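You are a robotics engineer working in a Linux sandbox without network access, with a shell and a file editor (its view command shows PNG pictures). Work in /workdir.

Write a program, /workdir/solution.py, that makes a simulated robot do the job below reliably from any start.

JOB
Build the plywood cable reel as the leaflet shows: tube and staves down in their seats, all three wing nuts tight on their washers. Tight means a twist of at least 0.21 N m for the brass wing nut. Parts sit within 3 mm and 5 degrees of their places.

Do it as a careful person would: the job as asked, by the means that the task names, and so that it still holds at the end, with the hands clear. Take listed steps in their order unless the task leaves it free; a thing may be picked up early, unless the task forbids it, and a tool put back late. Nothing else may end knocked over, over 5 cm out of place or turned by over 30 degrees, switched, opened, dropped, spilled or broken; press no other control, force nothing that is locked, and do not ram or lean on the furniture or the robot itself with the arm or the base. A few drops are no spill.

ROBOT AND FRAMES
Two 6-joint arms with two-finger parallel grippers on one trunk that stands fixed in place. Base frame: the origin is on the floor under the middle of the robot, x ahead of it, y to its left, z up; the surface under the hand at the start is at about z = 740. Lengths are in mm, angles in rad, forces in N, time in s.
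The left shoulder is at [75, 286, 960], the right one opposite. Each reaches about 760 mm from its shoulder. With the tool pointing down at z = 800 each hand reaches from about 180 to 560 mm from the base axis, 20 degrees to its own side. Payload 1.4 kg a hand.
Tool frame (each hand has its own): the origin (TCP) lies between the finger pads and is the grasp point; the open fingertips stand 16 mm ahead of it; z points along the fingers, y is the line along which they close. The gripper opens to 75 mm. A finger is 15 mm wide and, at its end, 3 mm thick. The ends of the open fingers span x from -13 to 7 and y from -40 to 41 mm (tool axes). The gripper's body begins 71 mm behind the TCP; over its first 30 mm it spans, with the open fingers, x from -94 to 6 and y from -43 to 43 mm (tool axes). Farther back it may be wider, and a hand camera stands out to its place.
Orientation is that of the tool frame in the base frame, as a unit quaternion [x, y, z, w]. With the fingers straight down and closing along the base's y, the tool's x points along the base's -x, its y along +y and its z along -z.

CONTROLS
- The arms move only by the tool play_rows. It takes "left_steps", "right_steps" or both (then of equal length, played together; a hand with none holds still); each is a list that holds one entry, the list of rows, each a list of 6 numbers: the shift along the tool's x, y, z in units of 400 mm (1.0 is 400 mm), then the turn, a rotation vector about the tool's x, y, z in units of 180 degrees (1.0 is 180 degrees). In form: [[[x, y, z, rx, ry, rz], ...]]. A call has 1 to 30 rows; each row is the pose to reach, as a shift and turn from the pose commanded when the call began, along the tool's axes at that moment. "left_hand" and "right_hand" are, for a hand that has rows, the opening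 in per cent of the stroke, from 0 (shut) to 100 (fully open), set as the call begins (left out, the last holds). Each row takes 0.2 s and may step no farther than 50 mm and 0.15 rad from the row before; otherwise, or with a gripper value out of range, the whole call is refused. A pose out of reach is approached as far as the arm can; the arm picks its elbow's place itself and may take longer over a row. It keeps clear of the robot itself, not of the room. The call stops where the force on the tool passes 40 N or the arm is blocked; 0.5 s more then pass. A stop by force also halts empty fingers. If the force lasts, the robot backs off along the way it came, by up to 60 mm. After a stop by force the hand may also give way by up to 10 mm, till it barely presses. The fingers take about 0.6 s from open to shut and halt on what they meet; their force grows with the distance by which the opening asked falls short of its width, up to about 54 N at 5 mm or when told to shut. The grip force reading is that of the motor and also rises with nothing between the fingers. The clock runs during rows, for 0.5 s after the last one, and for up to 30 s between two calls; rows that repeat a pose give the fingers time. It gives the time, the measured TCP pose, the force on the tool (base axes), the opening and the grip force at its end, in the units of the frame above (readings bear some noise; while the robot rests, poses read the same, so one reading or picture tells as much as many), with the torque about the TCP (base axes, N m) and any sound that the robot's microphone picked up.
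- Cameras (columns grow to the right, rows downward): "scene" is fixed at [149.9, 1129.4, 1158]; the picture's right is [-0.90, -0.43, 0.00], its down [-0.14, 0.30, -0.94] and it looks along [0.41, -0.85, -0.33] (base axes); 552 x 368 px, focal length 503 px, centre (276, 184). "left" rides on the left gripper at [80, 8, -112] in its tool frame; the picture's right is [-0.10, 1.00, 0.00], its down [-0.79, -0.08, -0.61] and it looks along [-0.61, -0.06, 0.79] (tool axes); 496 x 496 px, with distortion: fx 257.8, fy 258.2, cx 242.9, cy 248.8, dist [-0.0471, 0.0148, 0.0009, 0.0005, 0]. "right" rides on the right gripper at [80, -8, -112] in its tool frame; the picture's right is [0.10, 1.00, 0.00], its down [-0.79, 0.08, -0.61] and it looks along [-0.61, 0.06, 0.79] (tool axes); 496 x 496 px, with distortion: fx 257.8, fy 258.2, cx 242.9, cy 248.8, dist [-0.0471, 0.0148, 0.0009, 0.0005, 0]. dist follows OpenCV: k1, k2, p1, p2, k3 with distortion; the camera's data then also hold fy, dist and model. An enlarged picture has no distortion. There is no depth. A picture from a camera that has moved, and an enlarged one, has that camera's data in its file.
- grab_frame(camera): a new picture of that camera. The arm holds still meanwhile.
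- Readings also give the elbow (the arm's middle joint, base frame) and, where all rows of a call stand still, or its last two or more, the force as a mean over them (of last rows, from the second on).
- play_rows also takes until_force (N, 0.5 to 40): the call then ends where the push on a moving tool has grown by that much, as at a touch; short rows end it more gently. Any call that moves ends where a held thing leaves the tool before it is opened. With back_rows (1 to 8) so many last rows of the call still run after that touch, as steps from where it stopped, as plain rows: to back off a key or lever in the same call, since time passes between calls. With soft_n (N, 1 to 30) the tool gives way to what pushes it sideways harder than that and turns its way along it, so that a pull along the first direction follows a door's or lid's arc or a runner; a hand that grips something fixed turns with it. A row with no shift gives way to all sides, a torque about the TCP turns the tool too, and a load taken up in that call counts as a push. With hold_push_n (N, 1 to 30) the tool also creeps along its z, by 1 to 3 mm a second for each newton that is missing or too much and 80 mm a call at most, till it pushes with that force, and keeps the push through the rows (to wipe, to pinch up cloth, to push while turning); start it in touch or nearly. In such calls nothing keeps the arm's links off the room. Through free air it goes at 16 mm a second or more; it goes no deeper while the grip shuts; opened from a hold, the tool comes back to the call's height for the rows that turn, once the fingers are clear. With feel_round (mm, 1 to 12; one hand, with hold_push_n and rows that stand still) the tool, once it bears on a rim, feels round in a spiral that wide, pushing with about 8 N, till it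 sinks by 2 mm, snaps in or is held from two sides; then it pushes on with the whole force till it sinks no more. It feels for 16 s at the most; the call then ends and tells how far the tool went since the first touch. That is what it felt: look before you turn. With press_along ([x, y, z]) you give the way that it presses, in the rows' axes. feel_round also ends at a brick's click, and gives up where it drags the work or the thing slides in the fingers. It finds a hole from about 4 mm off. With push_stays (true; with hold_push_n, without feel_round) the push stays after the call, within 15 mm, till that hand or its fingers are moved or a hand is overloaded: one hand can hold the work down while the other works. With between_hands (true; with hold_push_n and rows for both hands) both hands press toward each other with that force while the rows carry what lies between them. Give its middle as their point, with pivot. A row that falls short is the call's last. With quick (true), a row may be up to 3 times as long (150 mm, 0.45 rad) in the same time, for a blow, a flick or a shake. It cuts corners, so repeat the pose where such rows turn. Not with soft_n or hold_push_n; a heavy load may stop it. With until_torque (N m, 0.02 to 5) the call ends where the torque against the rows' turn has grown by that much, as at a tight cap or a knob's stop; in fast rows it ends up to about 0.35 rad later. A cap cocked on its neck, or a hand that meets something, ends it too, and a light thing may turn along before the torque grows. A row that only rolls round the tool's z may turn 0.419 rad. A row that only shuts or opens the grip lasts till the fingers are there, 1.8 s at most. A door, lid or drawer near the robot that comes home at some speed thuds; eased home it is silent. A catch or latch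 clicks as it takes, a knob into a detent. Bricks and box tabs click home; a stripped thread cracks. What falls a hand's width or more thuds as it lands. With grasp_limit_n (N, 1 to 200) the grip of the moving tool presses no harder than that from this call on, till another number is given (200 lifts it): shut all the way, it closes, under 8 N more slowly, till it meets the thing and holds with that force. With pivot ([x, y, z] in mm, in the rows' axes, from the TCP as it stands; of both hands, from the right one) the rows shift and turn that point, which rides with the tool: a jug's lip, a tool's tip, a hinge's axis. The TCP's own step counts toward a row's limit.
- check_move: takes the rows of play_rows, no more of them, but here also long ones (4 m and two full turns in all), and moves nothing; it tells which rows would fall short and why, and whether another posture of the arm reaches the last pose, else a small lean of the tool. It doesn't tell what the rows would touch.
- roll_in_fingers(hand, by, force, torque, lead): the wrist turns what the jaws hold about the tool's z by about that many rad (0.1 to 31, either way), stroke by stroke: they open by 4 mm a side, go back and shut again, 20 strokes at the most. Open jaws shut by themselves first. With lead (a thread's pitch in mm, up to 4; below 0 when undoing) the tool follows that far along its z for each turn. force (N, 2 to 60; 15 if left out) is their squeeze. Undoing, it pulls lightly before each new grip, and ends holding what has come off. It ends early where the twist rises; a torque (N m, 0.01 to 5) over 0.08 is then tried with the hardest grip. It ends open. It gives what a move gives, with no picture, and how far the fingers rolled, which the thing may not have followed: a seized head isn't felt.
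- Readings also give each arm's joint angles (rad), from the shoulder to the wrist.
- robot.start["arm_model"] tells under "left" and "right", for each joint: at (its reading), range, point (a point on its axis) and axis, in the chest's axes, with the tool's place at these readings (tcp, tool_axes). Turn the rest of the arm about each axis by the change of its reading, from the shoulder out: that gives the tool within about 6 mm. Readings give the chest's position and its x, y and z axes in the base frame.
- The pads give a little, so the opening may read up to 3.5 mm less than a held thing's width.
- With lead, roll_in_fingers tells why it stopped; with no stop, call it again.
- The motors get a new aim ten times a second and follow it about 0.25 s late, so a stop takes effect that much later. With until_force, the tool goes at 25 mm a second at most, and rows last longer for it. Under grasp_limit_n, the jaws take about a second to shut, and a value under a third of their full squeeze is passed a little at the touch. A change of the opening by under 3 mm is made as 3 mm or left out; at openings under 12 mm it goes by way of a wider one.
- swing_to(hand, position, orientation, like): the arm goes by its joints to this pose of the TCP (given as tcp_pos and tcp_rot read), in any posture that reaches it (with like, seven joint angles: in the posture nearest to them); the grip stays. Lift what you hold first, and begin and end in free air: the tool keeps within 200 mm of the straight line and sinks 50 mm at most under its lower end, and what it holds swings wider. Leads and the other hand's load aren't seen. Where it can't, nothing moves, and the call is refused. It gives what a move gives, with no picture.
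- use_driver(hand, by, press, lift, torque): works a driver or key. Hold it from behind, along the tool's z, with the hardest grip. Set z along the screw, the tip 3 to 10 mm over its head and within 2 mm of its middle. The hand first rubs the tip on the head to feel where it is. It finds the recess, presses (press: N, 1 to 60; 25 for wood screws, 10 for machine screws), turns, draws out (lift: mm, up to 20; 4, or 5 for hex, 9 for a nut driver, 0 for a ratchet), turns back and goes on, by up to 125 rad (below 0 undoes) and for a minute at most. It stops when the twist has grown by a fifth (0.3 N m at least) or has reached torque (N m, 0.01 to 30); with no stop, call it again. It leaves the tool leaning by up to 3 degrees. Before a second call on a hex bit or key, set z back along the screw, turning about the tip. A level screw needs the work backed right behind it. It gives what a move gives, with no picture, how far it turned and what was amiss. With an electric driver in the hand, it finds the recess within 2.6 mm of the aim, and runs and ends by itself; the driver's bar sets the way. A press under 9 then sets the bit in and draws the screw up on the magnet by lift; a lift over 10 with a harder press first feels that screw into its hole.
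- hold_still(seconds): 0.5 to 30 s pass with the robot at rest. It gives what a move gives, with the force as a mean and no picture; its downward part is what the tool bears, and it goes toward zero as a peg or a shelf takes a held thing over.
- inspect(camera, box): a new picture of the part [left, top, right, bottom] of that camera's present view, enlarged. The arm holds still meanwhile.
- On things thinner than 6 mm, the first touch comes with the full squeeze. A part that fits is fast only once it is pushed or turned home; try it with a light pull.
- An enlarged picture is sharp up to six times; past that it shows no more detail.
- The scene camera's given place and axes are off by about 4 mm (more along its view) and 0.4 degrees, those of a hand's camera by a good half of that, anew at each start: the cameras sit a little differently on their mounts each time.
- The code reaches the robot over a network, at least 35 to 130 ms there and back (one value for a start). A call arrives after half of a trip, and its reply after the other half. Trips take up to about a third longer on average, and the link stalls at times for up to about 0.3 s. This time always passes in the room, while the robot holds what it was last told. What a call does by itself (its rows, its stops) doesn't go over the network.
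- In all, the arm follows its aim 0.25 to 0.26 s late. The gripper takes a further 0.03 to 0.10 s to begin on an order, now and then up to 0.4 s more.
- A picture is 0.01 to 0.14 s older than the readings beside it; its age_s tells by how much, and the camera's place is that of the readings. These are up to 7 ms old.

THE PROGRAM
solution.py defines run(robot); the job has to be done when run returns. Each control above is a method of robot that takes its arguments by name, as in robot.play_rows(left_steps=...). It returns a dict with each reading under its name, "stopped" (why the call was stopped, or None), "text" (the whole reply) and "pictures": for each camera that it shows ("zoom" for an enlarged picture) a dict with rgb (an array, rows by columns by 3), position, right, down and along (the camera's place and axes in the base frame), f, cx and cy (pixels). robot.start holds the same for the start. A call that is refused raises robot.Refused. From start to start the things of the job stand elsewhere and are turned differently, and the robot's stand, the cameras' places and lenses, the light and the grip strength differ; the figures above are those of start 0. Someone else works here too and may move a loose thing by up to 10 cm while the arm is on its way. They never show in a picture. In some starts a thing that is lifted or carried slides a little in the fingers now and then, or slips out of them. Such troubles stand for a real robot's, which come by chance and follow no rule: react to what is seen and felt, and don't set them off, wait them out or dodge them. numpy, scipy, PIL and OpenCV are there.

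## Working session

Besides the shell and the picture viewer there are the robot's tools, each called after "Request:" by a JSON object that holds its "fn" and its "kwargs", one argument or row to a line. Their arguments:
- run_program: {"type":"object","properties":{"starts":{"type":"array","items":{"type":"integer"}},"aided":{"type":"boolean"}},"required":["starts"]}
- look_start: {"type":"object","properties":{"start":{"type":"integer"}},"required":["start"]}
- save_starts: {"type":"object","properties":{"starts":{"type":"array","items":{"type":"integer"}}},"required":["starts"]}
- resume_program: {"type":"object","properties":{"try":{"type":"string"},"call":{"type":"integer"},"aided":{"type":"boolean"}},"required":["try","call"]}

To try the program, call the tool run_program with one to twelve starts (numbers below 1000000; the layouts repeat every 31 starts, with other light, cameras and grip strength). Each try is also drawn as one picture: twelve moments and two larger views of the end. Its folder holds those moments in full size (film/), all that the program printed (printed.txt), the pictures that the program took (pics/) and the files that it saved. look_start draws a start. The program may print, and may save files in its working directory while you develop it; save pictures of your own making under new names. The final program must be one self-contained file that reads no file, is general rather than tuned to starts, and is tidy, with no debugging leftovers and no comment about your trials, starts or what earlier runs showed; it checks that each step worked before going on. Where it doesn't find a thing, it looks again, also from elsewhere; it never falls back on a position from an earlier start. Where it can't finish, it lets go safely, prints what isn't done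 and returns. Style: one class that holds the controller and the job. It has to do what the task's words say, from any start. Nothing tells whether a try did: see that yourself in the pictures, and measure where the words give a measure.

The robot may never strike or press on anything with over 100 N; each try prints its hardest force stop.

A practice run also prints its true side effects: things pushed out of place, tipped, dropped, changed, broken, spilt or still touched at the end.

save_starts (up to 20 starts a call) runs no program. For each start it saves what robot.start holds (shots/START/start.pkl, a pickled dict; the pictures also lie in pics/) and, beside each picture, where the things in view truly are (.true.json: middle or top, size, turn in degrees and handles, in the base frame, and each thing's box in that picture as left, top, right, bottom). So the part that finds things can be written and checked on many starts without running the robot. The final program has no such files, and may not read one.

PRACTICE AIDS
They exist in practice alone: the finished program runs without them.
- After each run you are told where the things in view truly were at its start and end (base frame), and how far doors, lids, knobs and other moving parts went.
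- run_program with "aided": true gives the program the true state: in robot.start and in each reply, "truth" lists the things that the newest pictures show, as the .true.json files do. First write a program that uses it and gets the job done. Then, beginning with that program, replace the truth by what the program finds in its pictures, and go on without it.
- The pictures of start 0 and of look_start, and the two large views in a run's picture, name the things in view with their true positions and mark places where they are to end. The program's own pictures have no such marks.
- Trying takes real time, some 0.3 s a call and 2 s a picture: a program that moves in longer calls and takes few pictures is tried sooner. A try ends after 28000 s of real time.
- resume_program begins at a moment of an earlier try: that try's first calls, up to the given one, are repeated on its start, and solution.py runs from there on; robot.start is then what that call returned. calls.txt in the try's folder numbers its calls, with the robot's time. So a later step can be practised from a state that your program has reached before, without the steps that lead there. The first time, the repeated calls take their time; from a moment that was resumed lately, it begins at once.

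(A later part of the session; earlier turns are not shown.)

```bash
cd /workdir; cat src/a_geo.py src/b_shapes.py
```

```text
"""Builds the plywood cable reel: tube, staves, top flange, hub plate, washers and wing nuts.

Lengths are in mm and angles in rad. A pose is a 4 x 4 matrix, a twist is a shift followed by a rotation vector.
"""
import re
from functools import lru_cache
from types import SimpleNamespace

import cv2
import numpy as np
from scipy import ndimage
from scipy.sparse.csgraph import dijkstra
from scipy.spatial import ConvexHull
from scipy.spatial.distance import cdist
from scipy.spatial.transform import Rotation

PI = np.pi
EYE = np.eye(4)
UP = np.array([0.0, 0.0, 1.0])
THIRDS = np.arange(3) * 2 * PI / 3
TABLE = 740.0


# ---------------------------------------------------------------- rigid motions

def twist(x):
    """The pose, or array of poses, of one twist or an array of twists."""
    x = np.asarray(x, float)
    T = np.zeros(x.shape[:-1] + (4, 4))
    T[..., :3, :3] = Rotation.from_rotvec(x[..., 3:].reshape(-1, 3)).as_matrix().reshape(x.shape[:-1] + (3, 3))
    T[..., :3, 3] = x[..., :3]
    T[..., 3, 3] = 1
    return T


def untwist(T):
    turn = Rotation.from_matrix(T[..., :3, :3].reshape(-1, 3, 3)).as_rotvec().reshape(T.shape[:-2] + (3,))
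    return np.concatenate([T[..., :3, 3], turn], -1)


def shift(x=0.0, y=0.0, z=0.0):
    T = np.tile(EYE, np.broadcast(x, y, z).shape + (1, 1))
    T[..., 0, 3], T[..., 1, 3], T[..., 2, 3] = x, y, z
    return T


def turn(axis, angle):
    """Rotation about the axis "x", "y" or "z"."""
    i, j = {"x": (1, 2), "y": (2, 0), "z": (0, 1)}[axis]
    T = np.tile(EYE, np.shape(angle) + (1, 1))
    T[..., i, i] = T[..., j, j] = np.cos(angle)
    T[..., j, i] = np.sin(angle)
    T[..., i, j] = -T[..., j, i]
    return T


def invert(T):
    inverse = np.zeros_like(T)
    inverse[..., :3, :3] = np.swapaxes(T[..., :3, :3], -1, -2)
    inverse[..., :3, 3:] = -inverse[..., :3, :3] @ T[..., :3, 3:]
    inverse[..., 3, 3] = 1
    return inverse


def carry(T, points):
    """The points (n x 3) as seen from outside the pose or poses T."""
    return points @ np.swapaxes(T[..., :3, :3], -1, -2) + T[..., None, :3, 3]


def spot(T, point):
    return T[..., :3, :3] @ point + T[..., :3, 3]


def adjoint(T):
    R = T[:3, :3]
    return np.block([[R, np.cross(np.eye(3), T[:3, 3]) @ R], [np.zeros((3, 3)), R]])


def dot(a, b):
    return np.einsum("...i,...i->...", a, b)


def norm(v):
    return np.sqrt(dot(v, v))


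def unit(v):
    return v / (norm(v)[..., None] + 1e-12)


def polar(radius, angle, z=0.0):
    return np.stack(np.broadcast_arrays(radius * np.cos(angle), radius * np.sin(angle), z), -1)


def segment_distance(points, start, end):
    share = np.clip(dot(points - start, end - start) / (dot(end - start, end - start) + 1e-9), 0, 1)
    return norm(points - start - share[..., None] * (end - start))


def wrap(angle, period=2 * PI):
    return (angle + period / 2) % period - period / 2


# ---------------------------------------------------------------- the arm
# Joints: base yaw, shoulder, elbow, wrist pitch, wrist yaw, roll; signed so that both arms share one model.

SIDE = {"left": 1, "right": -1}
LOWEST = np.array([-2.0, -1.536, -1.12, -1.536, -1.536, -2.059])
HIGHEST = np.array([2.0, 2.059, 1.483, 1.536, 1.536, 2.059])
STIFFNESS = np.array([80.0, 80.0, 80.0, 10.0, 10.0, 10.0])
JOINT_AXES = "zyyyzx"
LINKS = [shift(), shift(20), shift(0, 0, 264), shift(245, 0, 60), shift(74), shift()]
FLANGE_TO_TOOL = shift(166.3, 0, -44) @ turn("y", PI / 2)
LINK_MASSES = [0.15, 1.3, 1.0, 0.45, 0.4, 0.6]
LINK_CENTRES = np.array([[0, 0, -10], [0, 0, 132], [125, 0, 53], [55, 0, 16], [1, 0, 0], [71, 0, -4.0]])


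def arm_frames(q):
    """The poses of the six links and of the tool over the arm's base."""
    frames, T = [], EYE
    for i in range(6):
        T = T @ LINKS[i] @ turn(JOINT_AXES[i], q[..., i])
        frames.append(T)
    return frames + [T @ FLANGE_TO_TOOL]


def arm_screws(q):
    """The twist of the tool, in its own axes, for a unit turn of each joint (6 x 6)."""
    frames = arm_frames(q)
    seen = invert(frames[6]) @ np.array(frames[:6])
    axes = np.array([T[:3, "xyz".index(a)] for T, a in zip(seen, JOINT_AXES)])
    return np.vstack([np.cross(seen[:, :3, 3], axes).T, axes.T])


def arm_joints(T):
    """The joints that put the tool at T over the arm's base; NaN out of reach."""
    wrist = T[..., :3, 3] - 166.3 * T[..., :3, 2] - 44 * T[..., :3, 0]
    base = np.arctan2(wrist[..., 1], wrist[..., 0])
    T = turn("z", -base) @ T
    yaw = np.arcsin(np.clip(T[..., 1, 2], -1, 1))
    pitch = wrap(np.arctan2(-T[..., 2, 2], T[..., 0, 2]) - PI / 3) + PI / 3
    out = np.hypot(wrist[..., 0], wrist[..., 1]) - 20 - 74 * np.cos(pitch)
    height = wrist[..., 2] + 74 * np.sin(pitch)
    span = np.hypot(out, height)
    cosine = (264 ** 2 + span ** 2 - 245 ** 2 - 60 ** 2) / (2 * 264 * span)
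    shoulder = np.arctan2(out, height) - np.arccos(np.where(np.abs(cosine) < 1, cosine, np.nan))
    forearm = np.arctan2(264 * np.cos(shoulder) - height, out - 264 * np.sin(shoulder)) + np.arctan2(60, 245)
    T = turn("z", -yaw) @ turn("y", -pitch) @ T
    roll = np.arctan2(T[..., 1, 0], -T[..., 2, 0])
    return np.stack([base, shoulder, wrap(forearm - shoulder), wrap(pitch - forearm), yaw, roll], -1)


def subdivided(start, end, pace):
    """The fewest even rows from one set of joints to another that keep within pace times a row's limits."""
    for count in range(1, 200):
        rows = np.linspace(start, end, count + 1)
        tools = arm_frames(rows)[6]
        steps = untwist(invert(tools[:-1]) @ tools[1:])
        if max(norm(steps[:, :3]).max() / 48, norm(steps[:, 3:]).max() / 0.146) < pace:
            break
    return rows[1:]


def joint_slack(q):
    """How far the nearest joint is from its end; negative out of reach."""
    return np.nan_to_num(np.minimum(q - LOWEST, HIGHEST - q).min(-1), nan=-1.0)


def weight_torques(q, mass=0.0, centre=np.zeros(3)):
    """The joint torques (N m) that the arm's own weight exerts, and those of a mass at a point of the tool."""
    frames = arm_frames(q)
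    places = [spot(T, c) for T, c in zip(frames, LINK_CENTRES)]
    load = spot(frames[6], centre)
    own, carried = [], []
    for i, name in enumerate(JOINT_AXES):
        origin, lever = frames[i][..., :3, 3], np.cross(frames[i][..., :3, "xyz".index(name)], UP) * 9.81e-3
        own.append(sum(m * dot(p - origin, lever) for m, p in zip(LINK_MASSES[i:], places[i:])))
        carried.append(mass * dot(load - origin, lever))
    return np.stack(own, -1), np.stack(carried, -1)


def pointing(position, heading, lean=0.0, roll=0.0):
    """The tool pointing down, leaning outward in the direction heading, and rolled about its own z."""
    return shift(*position) @ turn("z", heading) @ turn("y", PI - lean) @ turn("z", roll)


# ---------------------------------------------------------------- solids
# A solid has a signed distance, convex parts that cover it, and edge samples: rows of place, tangent and the normals of the two faces.
# A shape's edges have a fifth row, with the widths of those faces.

def ring(inner, outer, low, high, at=(0, 0, 0), heading=0.0, half=PI, cut=None):
    """An upright disc, ring or sector of a ring; with cut, a "blind" or "through" one taken out of what came before it."""
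    frame = shift(*at) @ turn("z", heading)
    bottom, top = low - 30 * (cut == "through"), high + 30 * bool(cut)

    def distance(p):
        x, y = p[..., 0] - at[0], p[..., 1] - at[1]
        radius = np.hypot(x, y)
        side = np.maximum(radius - outer, inner - radius) if inner else radius - outer
        if half < PI:
            along, across = x * frame[0, 0] + y * frame[1, 0], np.abs(y * frame[0, 0] - x * frame[1, 0])
            side = np.maximum(side, across * np.cos(half) - along * np.sin(half))
        end = np.maximum(bottom - p[..., 2], p[..., 2] - top)
        return np.minimum(np.maximum(side, end), 0) + np.hypot(np.maximum(side, 0), np.maximum(end, 0))

    def edges(step):
        rows, outward = [], -1 if cut else 1
        for radius, sign in ((outer, outward), (inner, -outward))[:2 if inner else 1]:
            count = max(16, int(2 * half * radius / step))
            for angle in half * ((2 * np.arange(count) + 1) / count - 1):
                out, along = polar(1, angle), polar(1, angle + PI / 2)
                rows += [(radius * out + z * UP, along, sign * out, cap * UP) for z, cap in ((low, -1), (high, 1))]
        if not cut:
            count = max(12, int(2 * half * outer / 5))
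            for angle in half * ((2 * np.arange(count) + 1) / count - 1):
                rows += line(polar(outer, angle, low), polar(outer, angle, high),
                             polar(1, angle - half / count), polar(1, angle + half / count), 1.5 * step)
        for end in (-1, 1) if half < PI and not cut else ():
            face, out = polar(1, end * (half + PI / 2)), polar(1, end * half)
            for radius, sign in ((outer, 1), (inner, -1)):
                rows += line(radius * out + low * UP, radius * out + high * UP, face, sign * out, step)
            for z, cap in ((low, -1), (high, 1)):
                rows += line(inner * out + z * UP, outer * out + z * UP, face, cap * UP, min(step, 2.5))
        rows = np.array(rows) @ frame[:3, :3].T
        rows[:, 0] += at
        return rows

    count = 4 if half < PI else 1
    parts = [polar(np.array([inner, outer])[:, None, None], heading + np.linspace(-half, half, 25)[i:i + 24 // count + 1, None],
                   np.array([low, high])).reshape(-1, 3) + at for i in range(0, 24, 24 // count)]
    return SimpleNamespace(distance=distance, edges=edges, cut=cut, parts=parts)


def block(corners):
    """The convex hull of the corners."""
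    corners = np.array(corners, float)
    hull = ConvexHull(corners)
    planes = np.unique(hull.equations.round(5), axis=0)

    def edges(step):
        rows = []
        for i, (simplex, neighbours) in enumerate(zip(hull.simplices, hull.neighbors)):
            for k, j in enumerate(neighbours):
                a, b = hull.equations[[i, j], :3]
                if i < j and a @ b < 0.999:
                    rows += line(*corners[np.delete(simplex, k)], a, b, step)
        return np.array(rows)

    return SimpleNamespace(distance=lambda p: (p @ planes[:, :3].T + planes[:, 3]).max(-1), edges=edges, cut=None,
                           parts=[corners])


def box(xs, ys, zs):
    return block([(x, y, z) for x in xs for y in ys for z in zs])


def line(start, end, normal_a, normal_b, step):
    count = max(1, round(norm(end - start) / step))
    return [(start + (end - start) * (i + 0.5) / count, unit(end - start), normal_a, normal_b) for i in range(count)]


def make_shape(solids, step, grasps, **traits):
    """Joins solids into the model of a thing, with its true edges and some points inside it."""
    def distance(p):
        result = solids[0].distance(p)
        for solid in solids[1:]:
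            result = np.maximum(result, -solid.distance(p)) if solid.cut else np.minimum(result, solid.distance(p))
        return result

    edges = np.vstack([solid.edges(step) for solid in solids])
    place, _, a, b = edges.transpose(1, 0, 2)
    edges = edges[(distance(place + 0.5 * a) > 0.2) & (distance(place + 0.5 * b) > 0.2)
                  & (distance(place - 0.5 * (a + b)) < 0)]
    place, _, a, b = edges.transpose(1, 0, 2)
    depths = np.arange(0.5, 30, 0.5)[:, None, None]
    widths = [np.cumprod(distance(place - 0.3 * own - depths * other) < 0, 0).sum(0) * 0.5 for own, other in ((a, b), (b, a))]
    edges = np.concatenate([edges, np.c_[widths[0], widths[1], np.zeros(len(edges))][:, None]], 1)
    low, high = place.min(0), place.max(0)
    samples = np.random.default_rng(0).uniform(low - 16, high + 16, (60000, 3))
    depth = distance(samples)
    inside, around = samples[depth < 0], samples[(depth > 7) & (depth < 16)]
    centre = inside.mean(0)
    return SimpleNamespace(distance=distance, edges=edges, low=low, high=high, inside=inside[:60], around=around[:200],
                           parts=[part for solid in solids if not solid.cut for part in solid.parts],
                           centre=centre, radius=norm(place - centre).max(), outline=thin(place, 1.5 * step),
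                           grasps=grasps, **traits)


def thin(points, spacing):
    return points[np.unique(np.floor(points / spacing), axis=0, return_index=True)[1]]


# ---------------------------------------------------------------- the parts

PLY = 12.0
GROOVE = 6.0
ROD_TOP = 147.0
HUB_PLATE = 2.0
BOARD = 8.0
RIB = 8.0
FINGERTIP = 16.0
HEADINGS = np.arange(24) * PI / 12
# At this lean the wrist's middle stands right over the grasp, so it keeps its place while a nut is turned.
NUT_LEAN = 0.26
ROD_PLACES = polar(48.0, THIRDS + PI / 3)
WOOD, BLUE, BRASS, STEEL, BARE = range(5)
TINTS = np.array([[1, 0, -0.5], [-1, 0, 1], [0.5, 0.5, -0.8], [0.2, 0.2, 0.6]])


def pinch(point, heading, lean, width, spare, cost=0.0, by_tips=False, floor=False, rest=EYE, final=True):
    """A grasp in a thing's frame, given for one of its rests. The point is the TCP, or by_tips the fingertips.

    With floor the fingertips stand on a surface there. Without a width, the thing turns as it likes in the jaws. The jaws
    come wider by spare; where that is negative, they hold by spreading in a hole.
    """
    pose = pointing(point, heading, lean)
    if by_tips or floor:
        x = 5 * np.sin(1.6 * lean)
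        pose = shift(z=6 * abs(np.sin(lean)) - x * np.sin(lean)) @ pose @ shift(-x, 0, -FINGERTIP)
    return SimpleNamespace(pose=invert(rest) @ pose, up=rest[2, :3], width=width, opening=(width or 0) + spare, cost=cost,
                           shut=75 * (spare < 0), floor=floor, final=final)


def drive_holes():
    return [ring(0, 12.65, -PLY, 0, at, cut="through") for at in polar(105.0, THIRDS)]


def reel_shape():
    """The bottom flange with its rods; the origin is the middle of its upper face."""
    solids = [ring(0, 134, -PLY, 0), *drive_holes(), ring(62.85, 75.05, -GROOVE, 0, cut="blind"),
              ring(0, 17.2, -GROOVE, 0, cut="blind"), ring(0, 13.3, -PLY, -GROOVE, cut="through")]
    solids += [ring(0, 2.8, 0, ROD_TOP - 22, at) for at in ROD_PLACES]
    grasps = [pinch(rod + 75 * UP, heading, lean, 5.6, 24) for rod in ROD_PLACES for heading in HEADINGS
              for lean in (0.6, 0.8, 1.0)]
    return make_shape(solids, 6.0, grasps, colour=WOOD, period=2 * PI / 3, mass=0.55, rests=[shift(z=PLY)])


def rod_shape():
    """The threaded end of a rod; the origin is its tip."""
    solids = [block([*polar(3.0, HEADINGS, -22.0), *polar(3.0, HEADINGS, -1.2), *polar(1.85, HEADINGS)])]
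    return make_shape(solids, 1.2, [], colour=STEEL, period=0, mass=0.0, rests=[])


def top_shape():
    solids = [ring(0, 134, -PLY, 0), *drive_holes(), ring(0, 16.45, -PLY, 0, cut="through")]
    solids += [ring(0, 3.6, -PLY, 0, at, cut="through") for at in ROD_PLACES]
    grasps = [pinch(polar(7.8 * lean - 4.4, heading, -10.0), heading, lean, 18.5, -14, 4 * abs(lean - 0.35), by_tips=True)
              for heading in HEADINGS for lean in (0.2, 0.35, 0.5, 0.65, 0.8)]
    return make_shape(solids, 6.0, grasps, colour=WOOD, period=2 * PI / 3, mass=0.45, rests=[shift(z=37), shift(z=PLY)])


def stave_shape():
    """The origin is on the drum's axis, at the stave's foot."""
    grasps = [pinch(polar(68.5, angle, 115 + 3 * max(lean, 0)), angle + side * PI / 2, lean, 11.5, 18, abs(lean - 0.2))
              for angle in np.linspace(-0.8, 0.8, 9) for side in (-1, 1) for lean in np.arange(-0.5, 1.1, 0.25)]
    grasps += [pinch(polar(68.7, -0.9 * side, 113), side * (PI / 2 - 0.85), lean, 11, 18, 1.0)
               for side in (-1, 1) for lean in (0.75, 1.0, 1.2, 1.4, 1.57)]
    return make_shape([ring(64, 74, 0, 126, half=np.radians(57.8))], 5.0, grasps, colour=WOOD, period=2 * PI, mass=0.1,
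                      rests=[EYE])


def tube_shape():
    grasps = [pinch(120 * UP, heading, lean, 32, 20, abs(lean - 0.2)) for heading in HEADINGS
              for lean in (-0.5, -0.25, 0, 0.25, 0.5, 0.75, 1.0, 1.2, 1.4, 1.57)]
    return make_shape([ring(12.6, 16, 0, 136)], 4.0, grasps, colour=STEEL, period=0, mass=0.06, rests=[EYE])


def hub_shape():
    solids = [ring(0, 62, 0, HUB_PLATE), ring(0, 17, HUB_PLATE, 16), ring(0, 13.3, 0, 16, cut="through")]
    solids += [ring(0, 3.5, 0, HUB_PLATE, at, cut="through") for at in ROD_PLACES]
    grasps = [pinch(HUB_PLATE * UP, heading, lean, 34, 16, abs(lean - 0.2), floor=True) for heading in HEADINGS
              for lean in (-0.4, -0.2, 0, 0.2, 0.4, 0.6, 0.75, 0.85)]
    grasps += [pinch(polar(-3, heading, 7), heading, 0.95, 34, 16, 4.0, by_tips=True) for heading in HEADINGS]
    return make_shape(solids, 4.0, grasps, colour=BLUE, period=2 * PI / 3, mass=0.1, rests=[EYE])


def washer_shape():
    grasps = [pinch(-RIB * UP, heading, lean, 22, 14, 2 * abs(lean - 0.25), floor=True) for heading in HEADINGS
              for lean in (-0.2, 0, 0.2, 0.4, 0.6, 0.75)]
    grasps += [pinch(0 * UP, heading, 0.0, 22, 14, 20.0, floor=True) for heading in HEADINGS]
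    return make_shape([ring(3.3, 11.5, 0, 2)], 1.8, grasps, colour=STEEL, period=0, mass=0.006, rests=[EYE])


def nut_shape():
    """The origin is the middle of the bearing face; the wings reach along y."""
    wing = [(6.8, 1.7), (13, 4.9), (16.5, 13.9), (14, 18), (9, 17), (4.9, 8.2)]
    solids = [block([*polar(7, HEADINGS), *polar(5.9, HEADINGS, 8)]), ring(0, 3.3, 0, 8, cut="through")]
    solids += [block([(x, side * y, z) for y, z in wing for x in (-1.5, 1.5)]) for side in (-1, 1)]
    shape = make_shape(solids, 1.3, [], colour=BRASS, period=2 * PI, mass=0.012)
    shape.rests = [resting(shape, turn("y", np.radians(tilt))) for tilt in (113, 0, 161)]
    shape.grasps = [pinch(0 * UP, heading, NUT_LEAN, 13.5, 18, floor=True) for heading in (PI / 2, -PI / 2)]
    for rest in shape.rests:
        tips = spot(rest, 14 * UP) * [1, 1, 0]
        shape.grasps += [pinch(tips, heading, lean, 33, 14, 1.0, floor=True, rest=rest, final=False)
                         for heading in (0, PI) for lean in (0, 0.12) if rest is not shape.rests[1]]
        shape.grasps += [pinch(0 * UP, heading, lean, None, 50, 12.0, floor=True, rest=rest, final=False)
                         for heading in HEADINGS for lean in (0.3, 0.55, 0.8)]
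    return shape


def board_shape():
    return make_shape([box((-65, 65), (-65, 65), (0, BOARD))], 6.0, [], colour=None, period=2 * PI, mass=0.2, rests=[EYE])


def ribs_shape():
    """The three ribs on the board that bear the washers, with a margin."""
    solids = [box((16, 54), (y - 6, y + 6), (0, BOARD + RIB - 0.5)) for y in (-44, 0, 44)]
    return make_shape(solids, 6.0, [], colour=None, period=2 * PI, mass=0.0, rests=[EYE])


def resting(shape, attitude):
    """The attitude, shifted so that the shape lies on z = 0 with its centre over the origin."""
    centre = spot(attitude, shape.centre)
    return shift(-centre[0], -centre[1], -carry(attitude, shape.edges[:, 0])[:, 2].min()) @ attitude


def standing(shape, pose, rest, floor):
    """The pose nearest to the given one in which the shape lies in this rest on a level floor."""
    R = pose[:3, :3] @ rest[:3, :3].T
    yaw = np.arctan2(R[1, 0] - R[0, 1], R[0, 0] + R[1, 1])
    return shift(*spot(pose, shape.centre)[:2], floor) @ turn("z", yaw) @ shift(*-spot(rest, shape.centre)[:2]) @ rest


def kind_of(name):
    return name.split()[0]


# ---------------------------------------------------------------- the gripper

FINGER_SECTIONS = [(16, -5.6, 3), (5, -16, 5), (-11, -31, 8.5), (-25, -44, 14), (-38, -58, 19), (-51, -94, 26),
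                   (-71, -94, 26)]
ARM_BALLS = [(1, (0, 0, z), 48) for z in (60, 130, 200, 264)] + [(2, (x, 0, 50), 42) for x in (50, 100, 150, 200, 245)]
ARM_BALLS += [(3, (30, 0, 10), 40), (3, (74, 0, 42), 36), (4, (0, 0, 0), 38), (5, (40, 0, 0), 36), (5, (72, 0, 0), 42)]
CAMERA_BALLS = 5


def gripper_pieces(opening):
    """The corners of the convex pieces of the gripper, in the tool's frame."""
    pieces = []
    for side in (-1, 1):
        rims = [[(x, side * (opening / 2 + y), z) for x in (6, back) for y in (0, thickness)]
                for z, back, thickness in FINGER_SECTIONS]
        pieces += [np.array(a + b) for a, b in zip(rims, rims[1:])]
    for xs, ys, zs in (((-94, 6), (-44, 44), (-86, -71)), ((-73, -15), (-29, 29), (-170, -86))):
        pieces.append(np.array([(x, y, z) for x in xs for y in ys for z in zs], float))
    return pieces


@lru_cache(maxsize=None)
def gripper_balls(hand, opening):
    """Balls (x, y, z, radius) that cover the gripper and its camera; they are small near the fingertips."""
    balls = []
    depths, backs, thicknesses = np.array(FINGER_SECTIONS)[::-1].T
    for z in (16, 12, 7, 1, -6, -14, -23, -33, -44, -56, -67):
        back, thickness = np.interp(z, depths, backs), np.interp(z, depths, thicknesses)
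        radius = thickness / 2
        count = int((6 - back - thickness) / max(4.0, 0.8 * thickness)) + 2
        for x in np.linspace(6 - radius, back + radius, count):
            balls += [(x, side * (opening / 2 + radius), min(z, FINGERTIP - radius), radius) for side in (-1, 1)]
    balls += [(x, y, -79, 14) for x in np.linspace(-82, -6, 5) for y in (-33, -11, 11, 33)]
    balls += [(x, 8 * SIDE[hand], -118, 9) for x in (0, 18, 36, 54)] + [(82, 8 * SIDE[hand], -118, 16)]
    return np.array(balls)
```

```bash
cd /workdir; cat src/c_vision.py src/d_estimate.py
```

```text
# ---------------------------------------------------------------- pictures

def make_view(camera, picture):
    """An undistorted picture with its pinhole model."""
    rgb, f, centre = picture["rgb"], picture["f"], np.array([picture["cx"], picture["cy"]])
    if "dist" in picture:
        lens = np.array([[f, 0, centre[0]], [0, picture["fy"], centre[1]], [0, 0, 1]])
        rgb = cv2.undistort(rgb, lens, np.array(picture["dist"], float), None, lens * [[1, 1, 1], [1, f / lens[1, 1], 1], [1, 1, 1]])
    return SimpleNamespace(camera=camera, rgb=rgb, f=f, centre=centre, size=np.array(rgb.shape[1::-1]),
                           smooth=cv2.GaussianBlur(rgb.astype(np.float32), (0, 0), 0.7), chamfer=None, colours=None)


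def stated_pose(picture):
    T = shift(*picture["position"])
    T[:3, :3] = Rotation.from_matrix(np.array([picture["right"], picture["down"], picture["along"]]).T).as_matrix()
    return T


def project(view, points):
    return points[..., :2] / np.maximum(points[..., 2:], 5.0) * view.f + view.centre


def pixel_at(view, pixels):
    """Rows and columns of the pixels, and whether each shows the room rather than the robot or nothing."""
    inside = ((pixels > 2) & (pixels < view.size - 3)).all(-1)
    column, row = np.moveaxis(np.clip(pixels + 0.5, 0, view.size - 1).astype(np.int32), -1, 0)
    return row, column, inside & ~view.hidden[row, column]


def colour_maps(view):
    """For each pixel, how much it looks like wood, blue paint, brass, steel and the bare table."""
    if view.colours is None:
        rgb = view.smooth / view.white
        hue, saturation, value = cv2.split(cv2.cvtColor(rgb.astype(np.float32) + 0.02, cv2.COLOR_RGB2HSV))

        def ramp(x, none, full):
            return np.clip((x - none) / (full - none), 0, 1)

        view.colours = np.array([
            ramp(hue, 8, 18) * ramp(hue, 48, 42) * ramp(saturation, 0.18, 0.3) * ramp(value, 0.3, 0.5),
            ramp(hue, 190, 203) * ramp(hue, 245, 232) * ramp(saturation, 0.22, 0.36),
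            ramp(hue, 36, 43) * ramp(hue, 80, 68) * ramp(saturation, 0.14, 0.3) * ramp(value, 0.3, 0.5),
            ramp(saturation, 0.24, 0.15) * ramp(value, 1.1, 1.3) * (1 - 0.5 * ramp(value, 1.8, 2.2)),
            ramp(saturation, 0.24, 0.15) * ramp(value, 1.5, 1.3) * ramp(value, 0.45, 0.6)])
    return view.colours


def chamfer_maps(view):
    """For each of eight directions, the distance from every pixel to the nearest edge of about that direction."""
    if view.chamfer is None:
        dx, dy = (cv2.Sobel(view.smooth, cv2.CV_32F, i, 1 - i) for i in (1, 0))
        size = dx * dx + dy * dy
        strongest = size.argmax(-1)[..., None]
        dx, dy, size = (np.take_along_axis(a, strongest, -1)[..., 0] for a in (dx, dy, size))
        floor = max(14.0, 2.5 * np.sqrt(np.median(size)))
        edge = cv2.Canny(dx.astype(np.int16), dy.astype(np.int16), floor, 2 * floor, L2gradient=True) > 0
        direction = np.arctan2(dx, -dy) * 8 / PI
        view.chamfer = np.array([
            cv2.distanceTransform((~edge | (np.abs(wrap(direction - k, 8)) > 1.0)).astype(np.uint8), cv2.DIST_L2, 3)
            for k in range(8)])
    return view.chamfer


def facing(edges, eyes):
    """Which edges would show from eyes (in the shape's frame) if nothing stood before them."""
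    place, _, a, b, _ = edges.transpose(1, 0, 2)
    sees_a, sees_b = eyes @ a.T > dot(a, place), eyes @ b.T > dot(b, place)
    return np.where(dot(a, b) < 0.8, sees_a | sees_b, sees_a ^ sees_b)


def distinct(view, edges, pose):
    """Which edges are not the faint lower edge of a side that shows as a mere line."""
    place, _, a, b, widths = edges.transpose(1, 0, 2)
    sight = invert(pose)[:3, 3] - place
    strips = widths[:, :2] * np.c_[dot(sight, a), dot(sight, b)] * view.f / dot(sight, sight)[:, None]
    lower = np.minimum(a @ pose[:3, :3].T @ view.up, b @ pose[:3, :3].T @ view.up) < -0.7
    return ~lower | (strips.max(1) > np.maximum(4.0, 2.2 * view.f / norm(sight)))


def unblocked(starts, eye, shape):
    """Which straight lines from starts to eye (in the shape's frame) pass the shape by."""
    ray = eye - starts + 1e-9
    crossings = (np.array([shape.low, shape.high])[:, None] - starts) / ray
    enter, leave = np.maximum(crossings.min(0).max(1), 0), np.minimum(crossings.max(0).min(1), 1)
    near = leave > enter
    free = np.ones(len(starts), bool)
    if near.any():
        share = enter[near, None] + (leave - enter)[near, None] * np.linspace(0.02, 1, 48) ** 1.5
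        free[near] = shape.distance(starts[near, None] + share[..., None] * ray[near, None]).min(1) > -0.1
    return free


def match(view, shape, edges, poses, tolerance):
    """How well the shape at each of the poses (in the camera's frame) explains the picture, and how much of it shows."""
    places = carry(poses, edges[:, 0])
    pixels = project(view, places)
    run = project(view, places + 0.1 * edges[:, 1] @ np.swapaxes(poses[:, :3, :3], 1, 2)) - pixels
    direction = np.rint(np.arctan2(run[..., 1], run[..., 0]) * 8 / PI).astype(int) % 8
    row, column, shown = pixel_at(view, pixels)
    front = facing(edges, invert(poses)[:, :3, 3])
    reach = np.maximum(1.3, tolerance * view.f / np.maximum(places[..., 2], 20))
    close = 1 / (1 + (chamfer_maps(view)[direction, row, column] / reach) ** 2)
    seen = (front & shown).sum(1)
    score = (close * (front & shown)).sum(1) / (seen + 2)
    if shape.colour is not None:
        row, column, shown = pixel_at(view, project(view, carry(poses, shape.inside)))
        score *= 0.4 + 0.6 * (colour_maps(view)[shape.colour, row, column] * shown).sum(1) / (shown.sum(1) + 0.5)
    return score, seen / (front.sum(1) + 1e-9)


def colour_share(view, shape, pose, edges):
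    """How much of what lies just inside the edges has the shape's colour."""
    if shape.colour is None:
        return 1.0
    depth = np.minimum(edges[:, 4, :2] / 2, 3.0)
    inner = edges[:, 0] - edges[:, 2] * depth[:, 1:] - edges[:, 3] * depth[:, :1]
    row, column, _ = pixel_at(view, project(view, carry(pose, inner)))
    maps = colour_maps(view)[:, row, column]
    return np.mean(1 - maps[:STEEL].max(0) if shape.colour == STEEL else maps[shape.colour])


def anneal(score, shape, spread, finest, rng, count=400):
    """Searches the twists of the shape within the covariance spread for the one that scores best."""
    root = np.linalg.cholesky(spread + 1e-12 * np.eye(6))
    sample = shape.outline[::max(1, len(shape.outline) // 40)]
    motion = np.concatenate([np.broadcast_to(np.eye(3), (len(sample), 3, 3)), np.cross(sample[:, None], np.eye(3)).transpose(0, 2, 1)], 2) @ root
    sizes, axes = np.linalg.eigh(np.einsum("nij,nik->jk", motion, motion) / len(sample))
    sizes, root = np.sqrt(np.maximum(sizes, 1e-12)), root @ axes
    tolerance = max(finest, sizes.max() / 2.5)
    trials = rng.normal(size=(2 * count, 6))
    trials[0] = 0
    while True:
        scores = score(trials @ root.T, tolerance)
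        order = np.argsort(0.004 * dot(trials, trials) - scores)
        if tolerance < 0.7 * finest:
            return root @ trials[order[0]], scores[order[0]]
        best = trials[order[:count // 10]]
        trials = best[(rng.random(count) ** 2 * len(best)).astype(int)]
        trials = np.vstack([best, trials + rng.normal(size=trials.shape) * np.minimum(0.5, 0.6 * tolerance / sizes)])
        tolerance *= 0.72


def edge_offsets(view, shape, edges, pose, reach):
    """Looks for each edge along its normal. Gives the pixels off, their slope for a twist, and which were found."""
    place, tangent, a, b, _ = edges.transpose(1, 0, 2)
    R, eye = pose[:3, :3], invert(pose)[:3, 3]
    points = carry(pose, place)
    pixels = project(view, points)
    along = unit(project(view, points + 0.01 * tangent @ R.T) - pixels)
    across = along[:, ::-1] * [1, -1]
    sees_a, sees_b = dot(eye - place, a) > 0, dot(eye - place, b) > 0
    higher = (a - b) @ R.T @ view.up
    own_a = np.where(sees_a & sees_b, higher > 0, sees_a)
    inward = -np.where(own_a[:, None], b, a)
    across *= np.sign(dot(project(view, points + 0.01 * inward @ R.T) - pixels, across) + 1e-15)[:, None]
    steps = np.arange(-np.ceil(reach) - 1, np.ceil(reach) + 1.1, 0.5)
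    grid = (pixels[:, None] + steps[:, None] * across[:, None]).astype(np.float32)
    profile = sum(cv2.remap(view.smooth, *np.moveaxis(grid + np.float32(k * along[:, None]), -1, 0), cv2.INTER_LINEAR,
                            borderMode=cv2.BORDER_REPLICATE) for k in (-1, 0, 1)) / 3
    rise = profile[:, 2:] - profile[:, :-2]
    steps, strength = steps[1:-1], norm(rise)
    weight = np.sqrt(strength) * np.exp(-0.5 * (steps / (0.6 * reach)) ** 2)
    if shape.colour is not None:
        signed = (sees_a ^ sees_b) | (np.abs(higher) > 0.5)
        weight *= np.where(signed[:, None] & (rise @ TINTS[shape.colour] < 0), 0.4, 1.0)
    peak = (strength[:, 1:-1] >= strength[:, :-2]) & (strength[:, 1:-1] > strength[:, 2:]) & (strength[:, 1:-1] > 5)
    index, each = (weight[:, 1:-1] * peak).argmax(1) + 1, np.arange(len(edges))
    before, top, after = (strength[each, index + k] for k in (-1, 0, 1))
    offsets = steps[index] + 0.25 * (before - after) / np.minimum(before - 2 * top + after, -1e-6)
    pull = np.c_[across, -dot(across, points[:, :2]) / points[:, 2]] * (view.f / points[:, 2:]) @ R
    return offsets, np.c_[pull, np.cross(place, pull)], peak.any(1)


def fit_edges(view, shape, edges, pose, spread, start, reach):
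    """The twist from pose that lays the edges on those of the picture, its information, and the share that fits."""
    prior, estimate = np.linalg.inv(spread), start
    grain = np.hypot(0.5, 0.12 * view.f / norm(spot(pose, shape.centre)))
    for reach in np.geomspace(max(reach, 3 * grain), 3 * grain, 4):
        offsets, slope, found = edge_offsets(view, shape, edges, pose @ twist(estimate), reach)
        known, step = untwist(invert(pose @ twist(estimate)) @ pose), np.zeros(6)
        for scale in (reach / 2, reach / 3, reach / 4):
            miss = offsets - slope @ step
            weight = found / (1 + (miss / scale) ** 2) ** 2 / grain ** 2 / max(1.0, np.sqrt(len(edges) / 12))
            information = slope.T @ (slope * weight[:, None])
            step = np.linalg.solve(information + prior, slope.T @ (weight * offsets) + prior @ known)
        estimate = untwist(twist(estimate) @ twist(step))
    return estimate, information, found & (np.abs(offsets - slope @ step) < 1.6 * grain)


# ---------------------------------------------------------------- the controller and the job

class Trouble(Exception):
    """A step did not work."""


# A joint truly stands at its reading plus six terms: offset, flex under weight, gain, backlash against the motor,
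# backlash against weight, and a rest that changes as the arm moves.
JOINT_ERROR_SPREAD = np.array([[30, 30, 35, 40, 40, 60], [0.1, 3, 4, 6, 6, 6], [10] * 6, [2, 1.5, 1.5, 1.5, 1.5, 1.5],
                               [0.1, 3, 2, 2, 2, 2], [1.0, 1.0, 1.2, 1.5, 1.5, 1.5]]) / 1000
MIDDLE_JOINTS = np.array([0, 0.4, 0.2, 0.7, 0, 0])
# Per joint, the lead of the command: bias, friction, friction per N m of weight, share of the load's pull.
LAG_GUESS = np.array([[0, 0.005, 0, 1], [0, 0.003, 0.0024, 1], [0, 0.006, 0.002, 1], [0, 0.011, 0, 1], [0, 0.008, 0, 1],
                      [0, 0.010, 0, 1]])
LAG_SPREAD = np.array([[0.004, 0.002, 0.0003, 0.3]] * 6)
PLAY = 0.002
PULSE_GAIN = np.array([0.4, 0.55, 0.6, 0.4, 0.35, 0.4])
PULSE_NOISE = np.array([0.0012, 0.0025, 0.0025, 0.0008, 0.0008, 0.0008])
JOINT_SETS = np.array([[number >> j & 1 for j in range(6)] for number in range(1, 64)], float)
PICTURE_NOISE = np.array([0.1, 0.1, 0.1, 0.001, 0.001, 0.001])
# Heading, radius, height, lean and roll of the tool.
SURVEY_STATIONS = {
    "left": [(-0.75, 300, 1000, 0.1, 0.2), (-0.6, 420, 1020, 0.42, -0.2), (-0.25, 350, 1020, 0.25, 0.0),
             (0.0, 430, 1010, 0.45, 0.25), (0.5, 360, 1020, 0.3, -0.3), (0.1, 260, 1000, 0.05, 0.0)],
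    "right": [(0.0, 260, 1000, 0.05, 0.0), (-0.1, 430, 1010, 0.45, -0.25), (0.25, 350, 1020, 0.25, 0.0),
              (0.4, 430, 1010, 0.45, 0.2), (0.85, 420, 1020, 0.45, 0.0), (0.7, 300, 1000, 0.1, -0.2)]}
MAP_STEP = 4.0
MAP_AXES = np.arange(150, 830, MAP_STEP), np.arange(-620, 860, MAP_STEP)
OTHER = {"left": "right", "right": "left"}
JOINT_LEVERS = np.array([400, 400, 350, 240, 200, 120])
PLATFORM_FRONT = 125.0
# Below this height the robot's own guard keeps the gripper farther from the trunk.
GUARD_HEIGHT, GUARD_FRONT = 900.0, 162.0
REST_HEIGHT = 25.0
TRANSIT_GAP = 25.0
HOVER = 50.0
POISE = 6.0
SWEEP = 160.0
FARTHEST_ROD = 420.0
REGRASP_COST = 8.0
# A nut's thread, its height over the rod's tip when it meets the washer, and the twist (N m) for each rad beyond that.
PITCH = 1.0
NUT_HOME = -11.0
NUT_STIFFNESS = 0.5
TIGHT = 0.35
WING_CLEARANCE = 41.0
# Per kind: the height of the seat over the reel, how far above it the part first meets its guide, how closely it has to
# be aimed there (level, tilt, yaw), and the way in (outward, upward), which ends where the part is let go.
SEATINGS = {kind: SimpleNamespace(height=height, guide=guide, aim=aim, entry=entry)
            for kind, height, guide, aim, entry in [
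                ("tube", -GROOVE, GROOVE, (0.4, 0.015, 1.0), [(0, 45), (0, 22), (0, 0)]),
                ("stave", -GROOVE, GROOVE, (0.5, 0.012, 0.01), [(25, 35), (0, 22), (0, 0)]),
                ("top", 132, 27, (0.6, 0.015, 0.012), [(0, 60), (0, 43), (0, 0)]),
                ("hub", 132, 15, (0.5, 0.02, 0.012), [(0, 48), (0, 30), (0, 0)]),
                ("washer", 134, 13, (0.8, 0.06, 1.0), [(0, 45), (0, 28), (0, RIB)]),
                ("nut", 136, 11, (0.7, 0.03, 0.1), [(0, 42), (0, 25), (0, 2)])]}
PARTS = ["reel", "top", "stave 0", "stave 1", "stave 2", "hub", "tube", "washer 0", "washer 1", "washer 2", "nut 0", "nut 1",
         "nut 2"]
KINDS = {"reel": reel_shape, "top": top_shape, "stave": stave_shape, "hub": hub_shape, "tube": tube_shape,
         "washer": washer_shape, "board": board_shape, "ribs": ribs_shape, "nut": nut_shape, "rod": rod_shape}


def map_cells(places):
    return tuple(np.clip(np.rint((places[..., i] - axis[0]) / MAP_STEP).astype(int), 0, len(axis) - 1)
                 for i, axis in enumerate(MAP_AXES))


def strain(slack):
    """The cost of coming near the end of a joint."""
    return 4 * np.clip(1 - slack / 0.3, 0, 1) ** 2


class ReelBuilder:
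    """Keeps one joint estimate of the arms' errors and the things' poses, and builds the reel with it."""

    def __init__(self, robot):
        self.robot = robot
        self.rng = np.random.default_rng(0)
        self.shapes = {kind: make() for kind, make in KINDS.items()}
        self.covariance = np.zeros((0, 0))
        self.nodes, self.things, self.arms, self.lenses, self.whites = {}, {}, {}, {}, {}
        self.kept = None
        for hand, side in SIDE.items():
            self.anchor(hand + " base", None, shift(60, 300 * side, 960), [5, 5, 4, 0.01, 0.014, 0.005])
            q, base = self.joint_reading(robot.start, hand), shift(60, 300 * side, 960)
            mount = invert(base @ arm_frames(q)[6]) @ stated_pose(robot.start["pictures"][hand])
            self.anchor(hand + " camera", hand, mount, [1.5, 1.5, 1.5, 0.003, 0.003, 0.003])
            self.arms[hand] = SimpleNamespace(
                base=base, mount=mount, pictures=1, q=q, command=q, way=np.zeros(6), extra=np.zeros((6, 2)), held=None, way_out=[], clear=75,
                opening=robot.start[hand + "_opening"], errors=np.zeros((6, 6)), at=self.extend(36),
                lag=LAG_GUESS.copy(), lag_spread=np.array([np.diag(row ** 2) for row in LAG_SPREAD]))
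            self.covariance[self.arms[hand].at, self.arms[hand].at] = np.diag(JOINT_ERROR_SPREAD.ravel() ** 2)
        self.anchor("scene camera", None, stated_pose(robot.start["pictures"]["scene"]), [3, 3, 6, 0.005, 0.005, 0.005])
        for camera, picture in robot.start["pictures"].items():
            self.lenses[camera] = make_view(camera, picture)

    # ------------------------------------------------------------ the estimate

    def extend(self, count):
        self.covariance = np.pad(self.covariance, (0, count))
        return slice(len(self.covariance) - count, len(self.covariance))

    def anchor(self, name, parent, pose, spread):
        """Starts the estimate of a pose over its parent afresh; spread is a covariance or six deviations."""
        at = self.nodes[name].at if name in self.nodes else self.extend(6)
        self.nodes[name] = SimpleNamespace(parent=parent, pose=pose, at=at)
        self.covariance[at] = self.covariance[:, at] = 0
        self.covariance[at, at] = spread if np.ndim(spread) == 2 else np.diag(np.square(spread))

    def loosen(self, name, spread):
        at = self.nodes[name].at
        self.covariance[at, at] += spread

    def error_terms(self, hand, q):
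        arm = self.arms[hand]
        torque = sum(weight_torques(q, *self.load(hand)))
        return np.stack(np.broadcast_arrays(1.0, torque, q - MIDDLE_JOINTS, arm.way, np.tanh(torque / 0.05), 1.0), -2)

    def true_joints(self, hand, q):
        return q + (self.error_terms(hand, q) * self.arms[hand].errors).sum(-2)

    def load(self, hand):
        """The mass in the hand, and its place in the tool's frame."""
        name = self.arms[hand].held
        if name is None:
            return 0.0, np.zeros(3)
        return self.things[name].shape.mass, spot(self.nodes[name].pose, self.things[name].shape.centre)

    def linearised(self, name):
        """The pose of a hand, camera or thing in the room, and how its twist follows the estimate's errors."""
        if name is None:
            return EYE, np.zeros((6, len(self.covariance)))
        if name in SIDE:
            arm = self.arms[name]
            terms = self.error_terms(name, arm.q)
            q = arm.q + (terms * arm.errors).sum(0)
            parent, own, at = name + " base", arm_frames(q)[6], arm.at
            effect = (arm_screws(q)[:, None] * terms).reshape(6, 36)
        else:
            node = self.nodes[name]
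            parent, own, at, effect = node.parent, node.pose, node.at, np.eye(6)
        pose, slope = self.linearised(parent)
        slope = adjoint(invert(own)) @ slope
        slope[:, at] += effect
        return pose @ own, slope

    def pose(self, name):
        if name is None:
            return EYE
        if name in SIDE:
            return self.nodes[name + " base"].pose @ arm_frames(self.true_joints(name, self.arms[name].q))[6]
        return self.pose(self.nodes[name].parent) @ self.nodes[name].pose

    def centre(self, name):
        return spot(self.pose(name), self.things[name].shape.centre)

    def relative(self, name, frame):
        (pose, slope), (frame_pose, frame_slope) = self.linearised(name), self.linearised(frame)
        pose = invert(frame_pose) @ pose
        return pose, slope - adjoint(invert(pose)) @ frame_slope

    def reparent(self, name, parent):
        """Lets the thing ride with another parent from now on."""
        pose, slope = self.relative(name, parent)
        node = self.nodes[name]
        node.parent, node.pose = parent, pose
        self.covariance[node.at] = slope @ self.covariance
        self.covariance[:, node.at] = self.covariance @ slope.T

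    def absorb(self, name, frame, measured, information):
        """Corrects the estimate by a measured pose of a thing in a frame."""
        noise = np.diag(PICTURE_NOISE ** 2)
        information = information @ np.linalg.inv(np.eye(6) + noise @ information)
        applied = np.zeros(len(self.covariance))
        for _ in range(3):
            pose, slope = self.relative(name, frame)
            lever = self.covariance @ slope.T
            gain = lever @ np.linalg.solve(np.eye(6) + information @ slope @ lever, information)
            step = gain @ (untwist(invert(pose) @ measured) + slope @ applied) - applied
            applied += step
            for node in self.nodes.values():
                node.pose = node.pose @ twist(step[node.at])
            for arm in self.arms.values():
                arm.errors += step[arm.at].reshape(6, 6)
        self.covariance -= gain @ lever.T
        self.covariance = (self.covariance + self.covariance.T) / 2

    def set_joints(self, hand, q):
        """Notes new joint readings; the farther a joint has turned, the less is known of its unexplained error."""
        arm = self.arms[hand]
        moved = np.abs(q - arm.q)
        keep = np.exp(-(moved + 0.3 * moved.max()) / 0.4 - 0.03 * np.minimum(moved / 0.003, 1))
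        at = np.arange(arm.at.stop - 6, arm.at.stop)
        self.covariance[at] *= keep[:, None]
        self.covariance[:, at] *= keep
        self.covariance[at, at] += (1 - keep ** 2) * JOINT_ERROR_SPREAD[5] ** 2
        arm.errors[5] *= keep
        arm.q = q

    @staticmethod
    def joint_reading(reply, hand):
        side = SIDE[hand]
        q = (np.delete(reply[hand + "_joint angles"], 2) - np.array([0, 0, PI / 2, 0, PI / 2, 0])) * [-side, 1, 1, 1, side, -side]
        tool = shift(60, 300 * side, 960) @ arm_frames(q)[6]
        slope = tool[:3, :3] @ arm_screws(q)[:3]
        return q + slope.T @ np.linalg.solve(slope @ slope.T + 350.0 ** 2 * np.eye(3) / 4, reply[hand + "_tcp_pos"] - tool[:3, 3])
```

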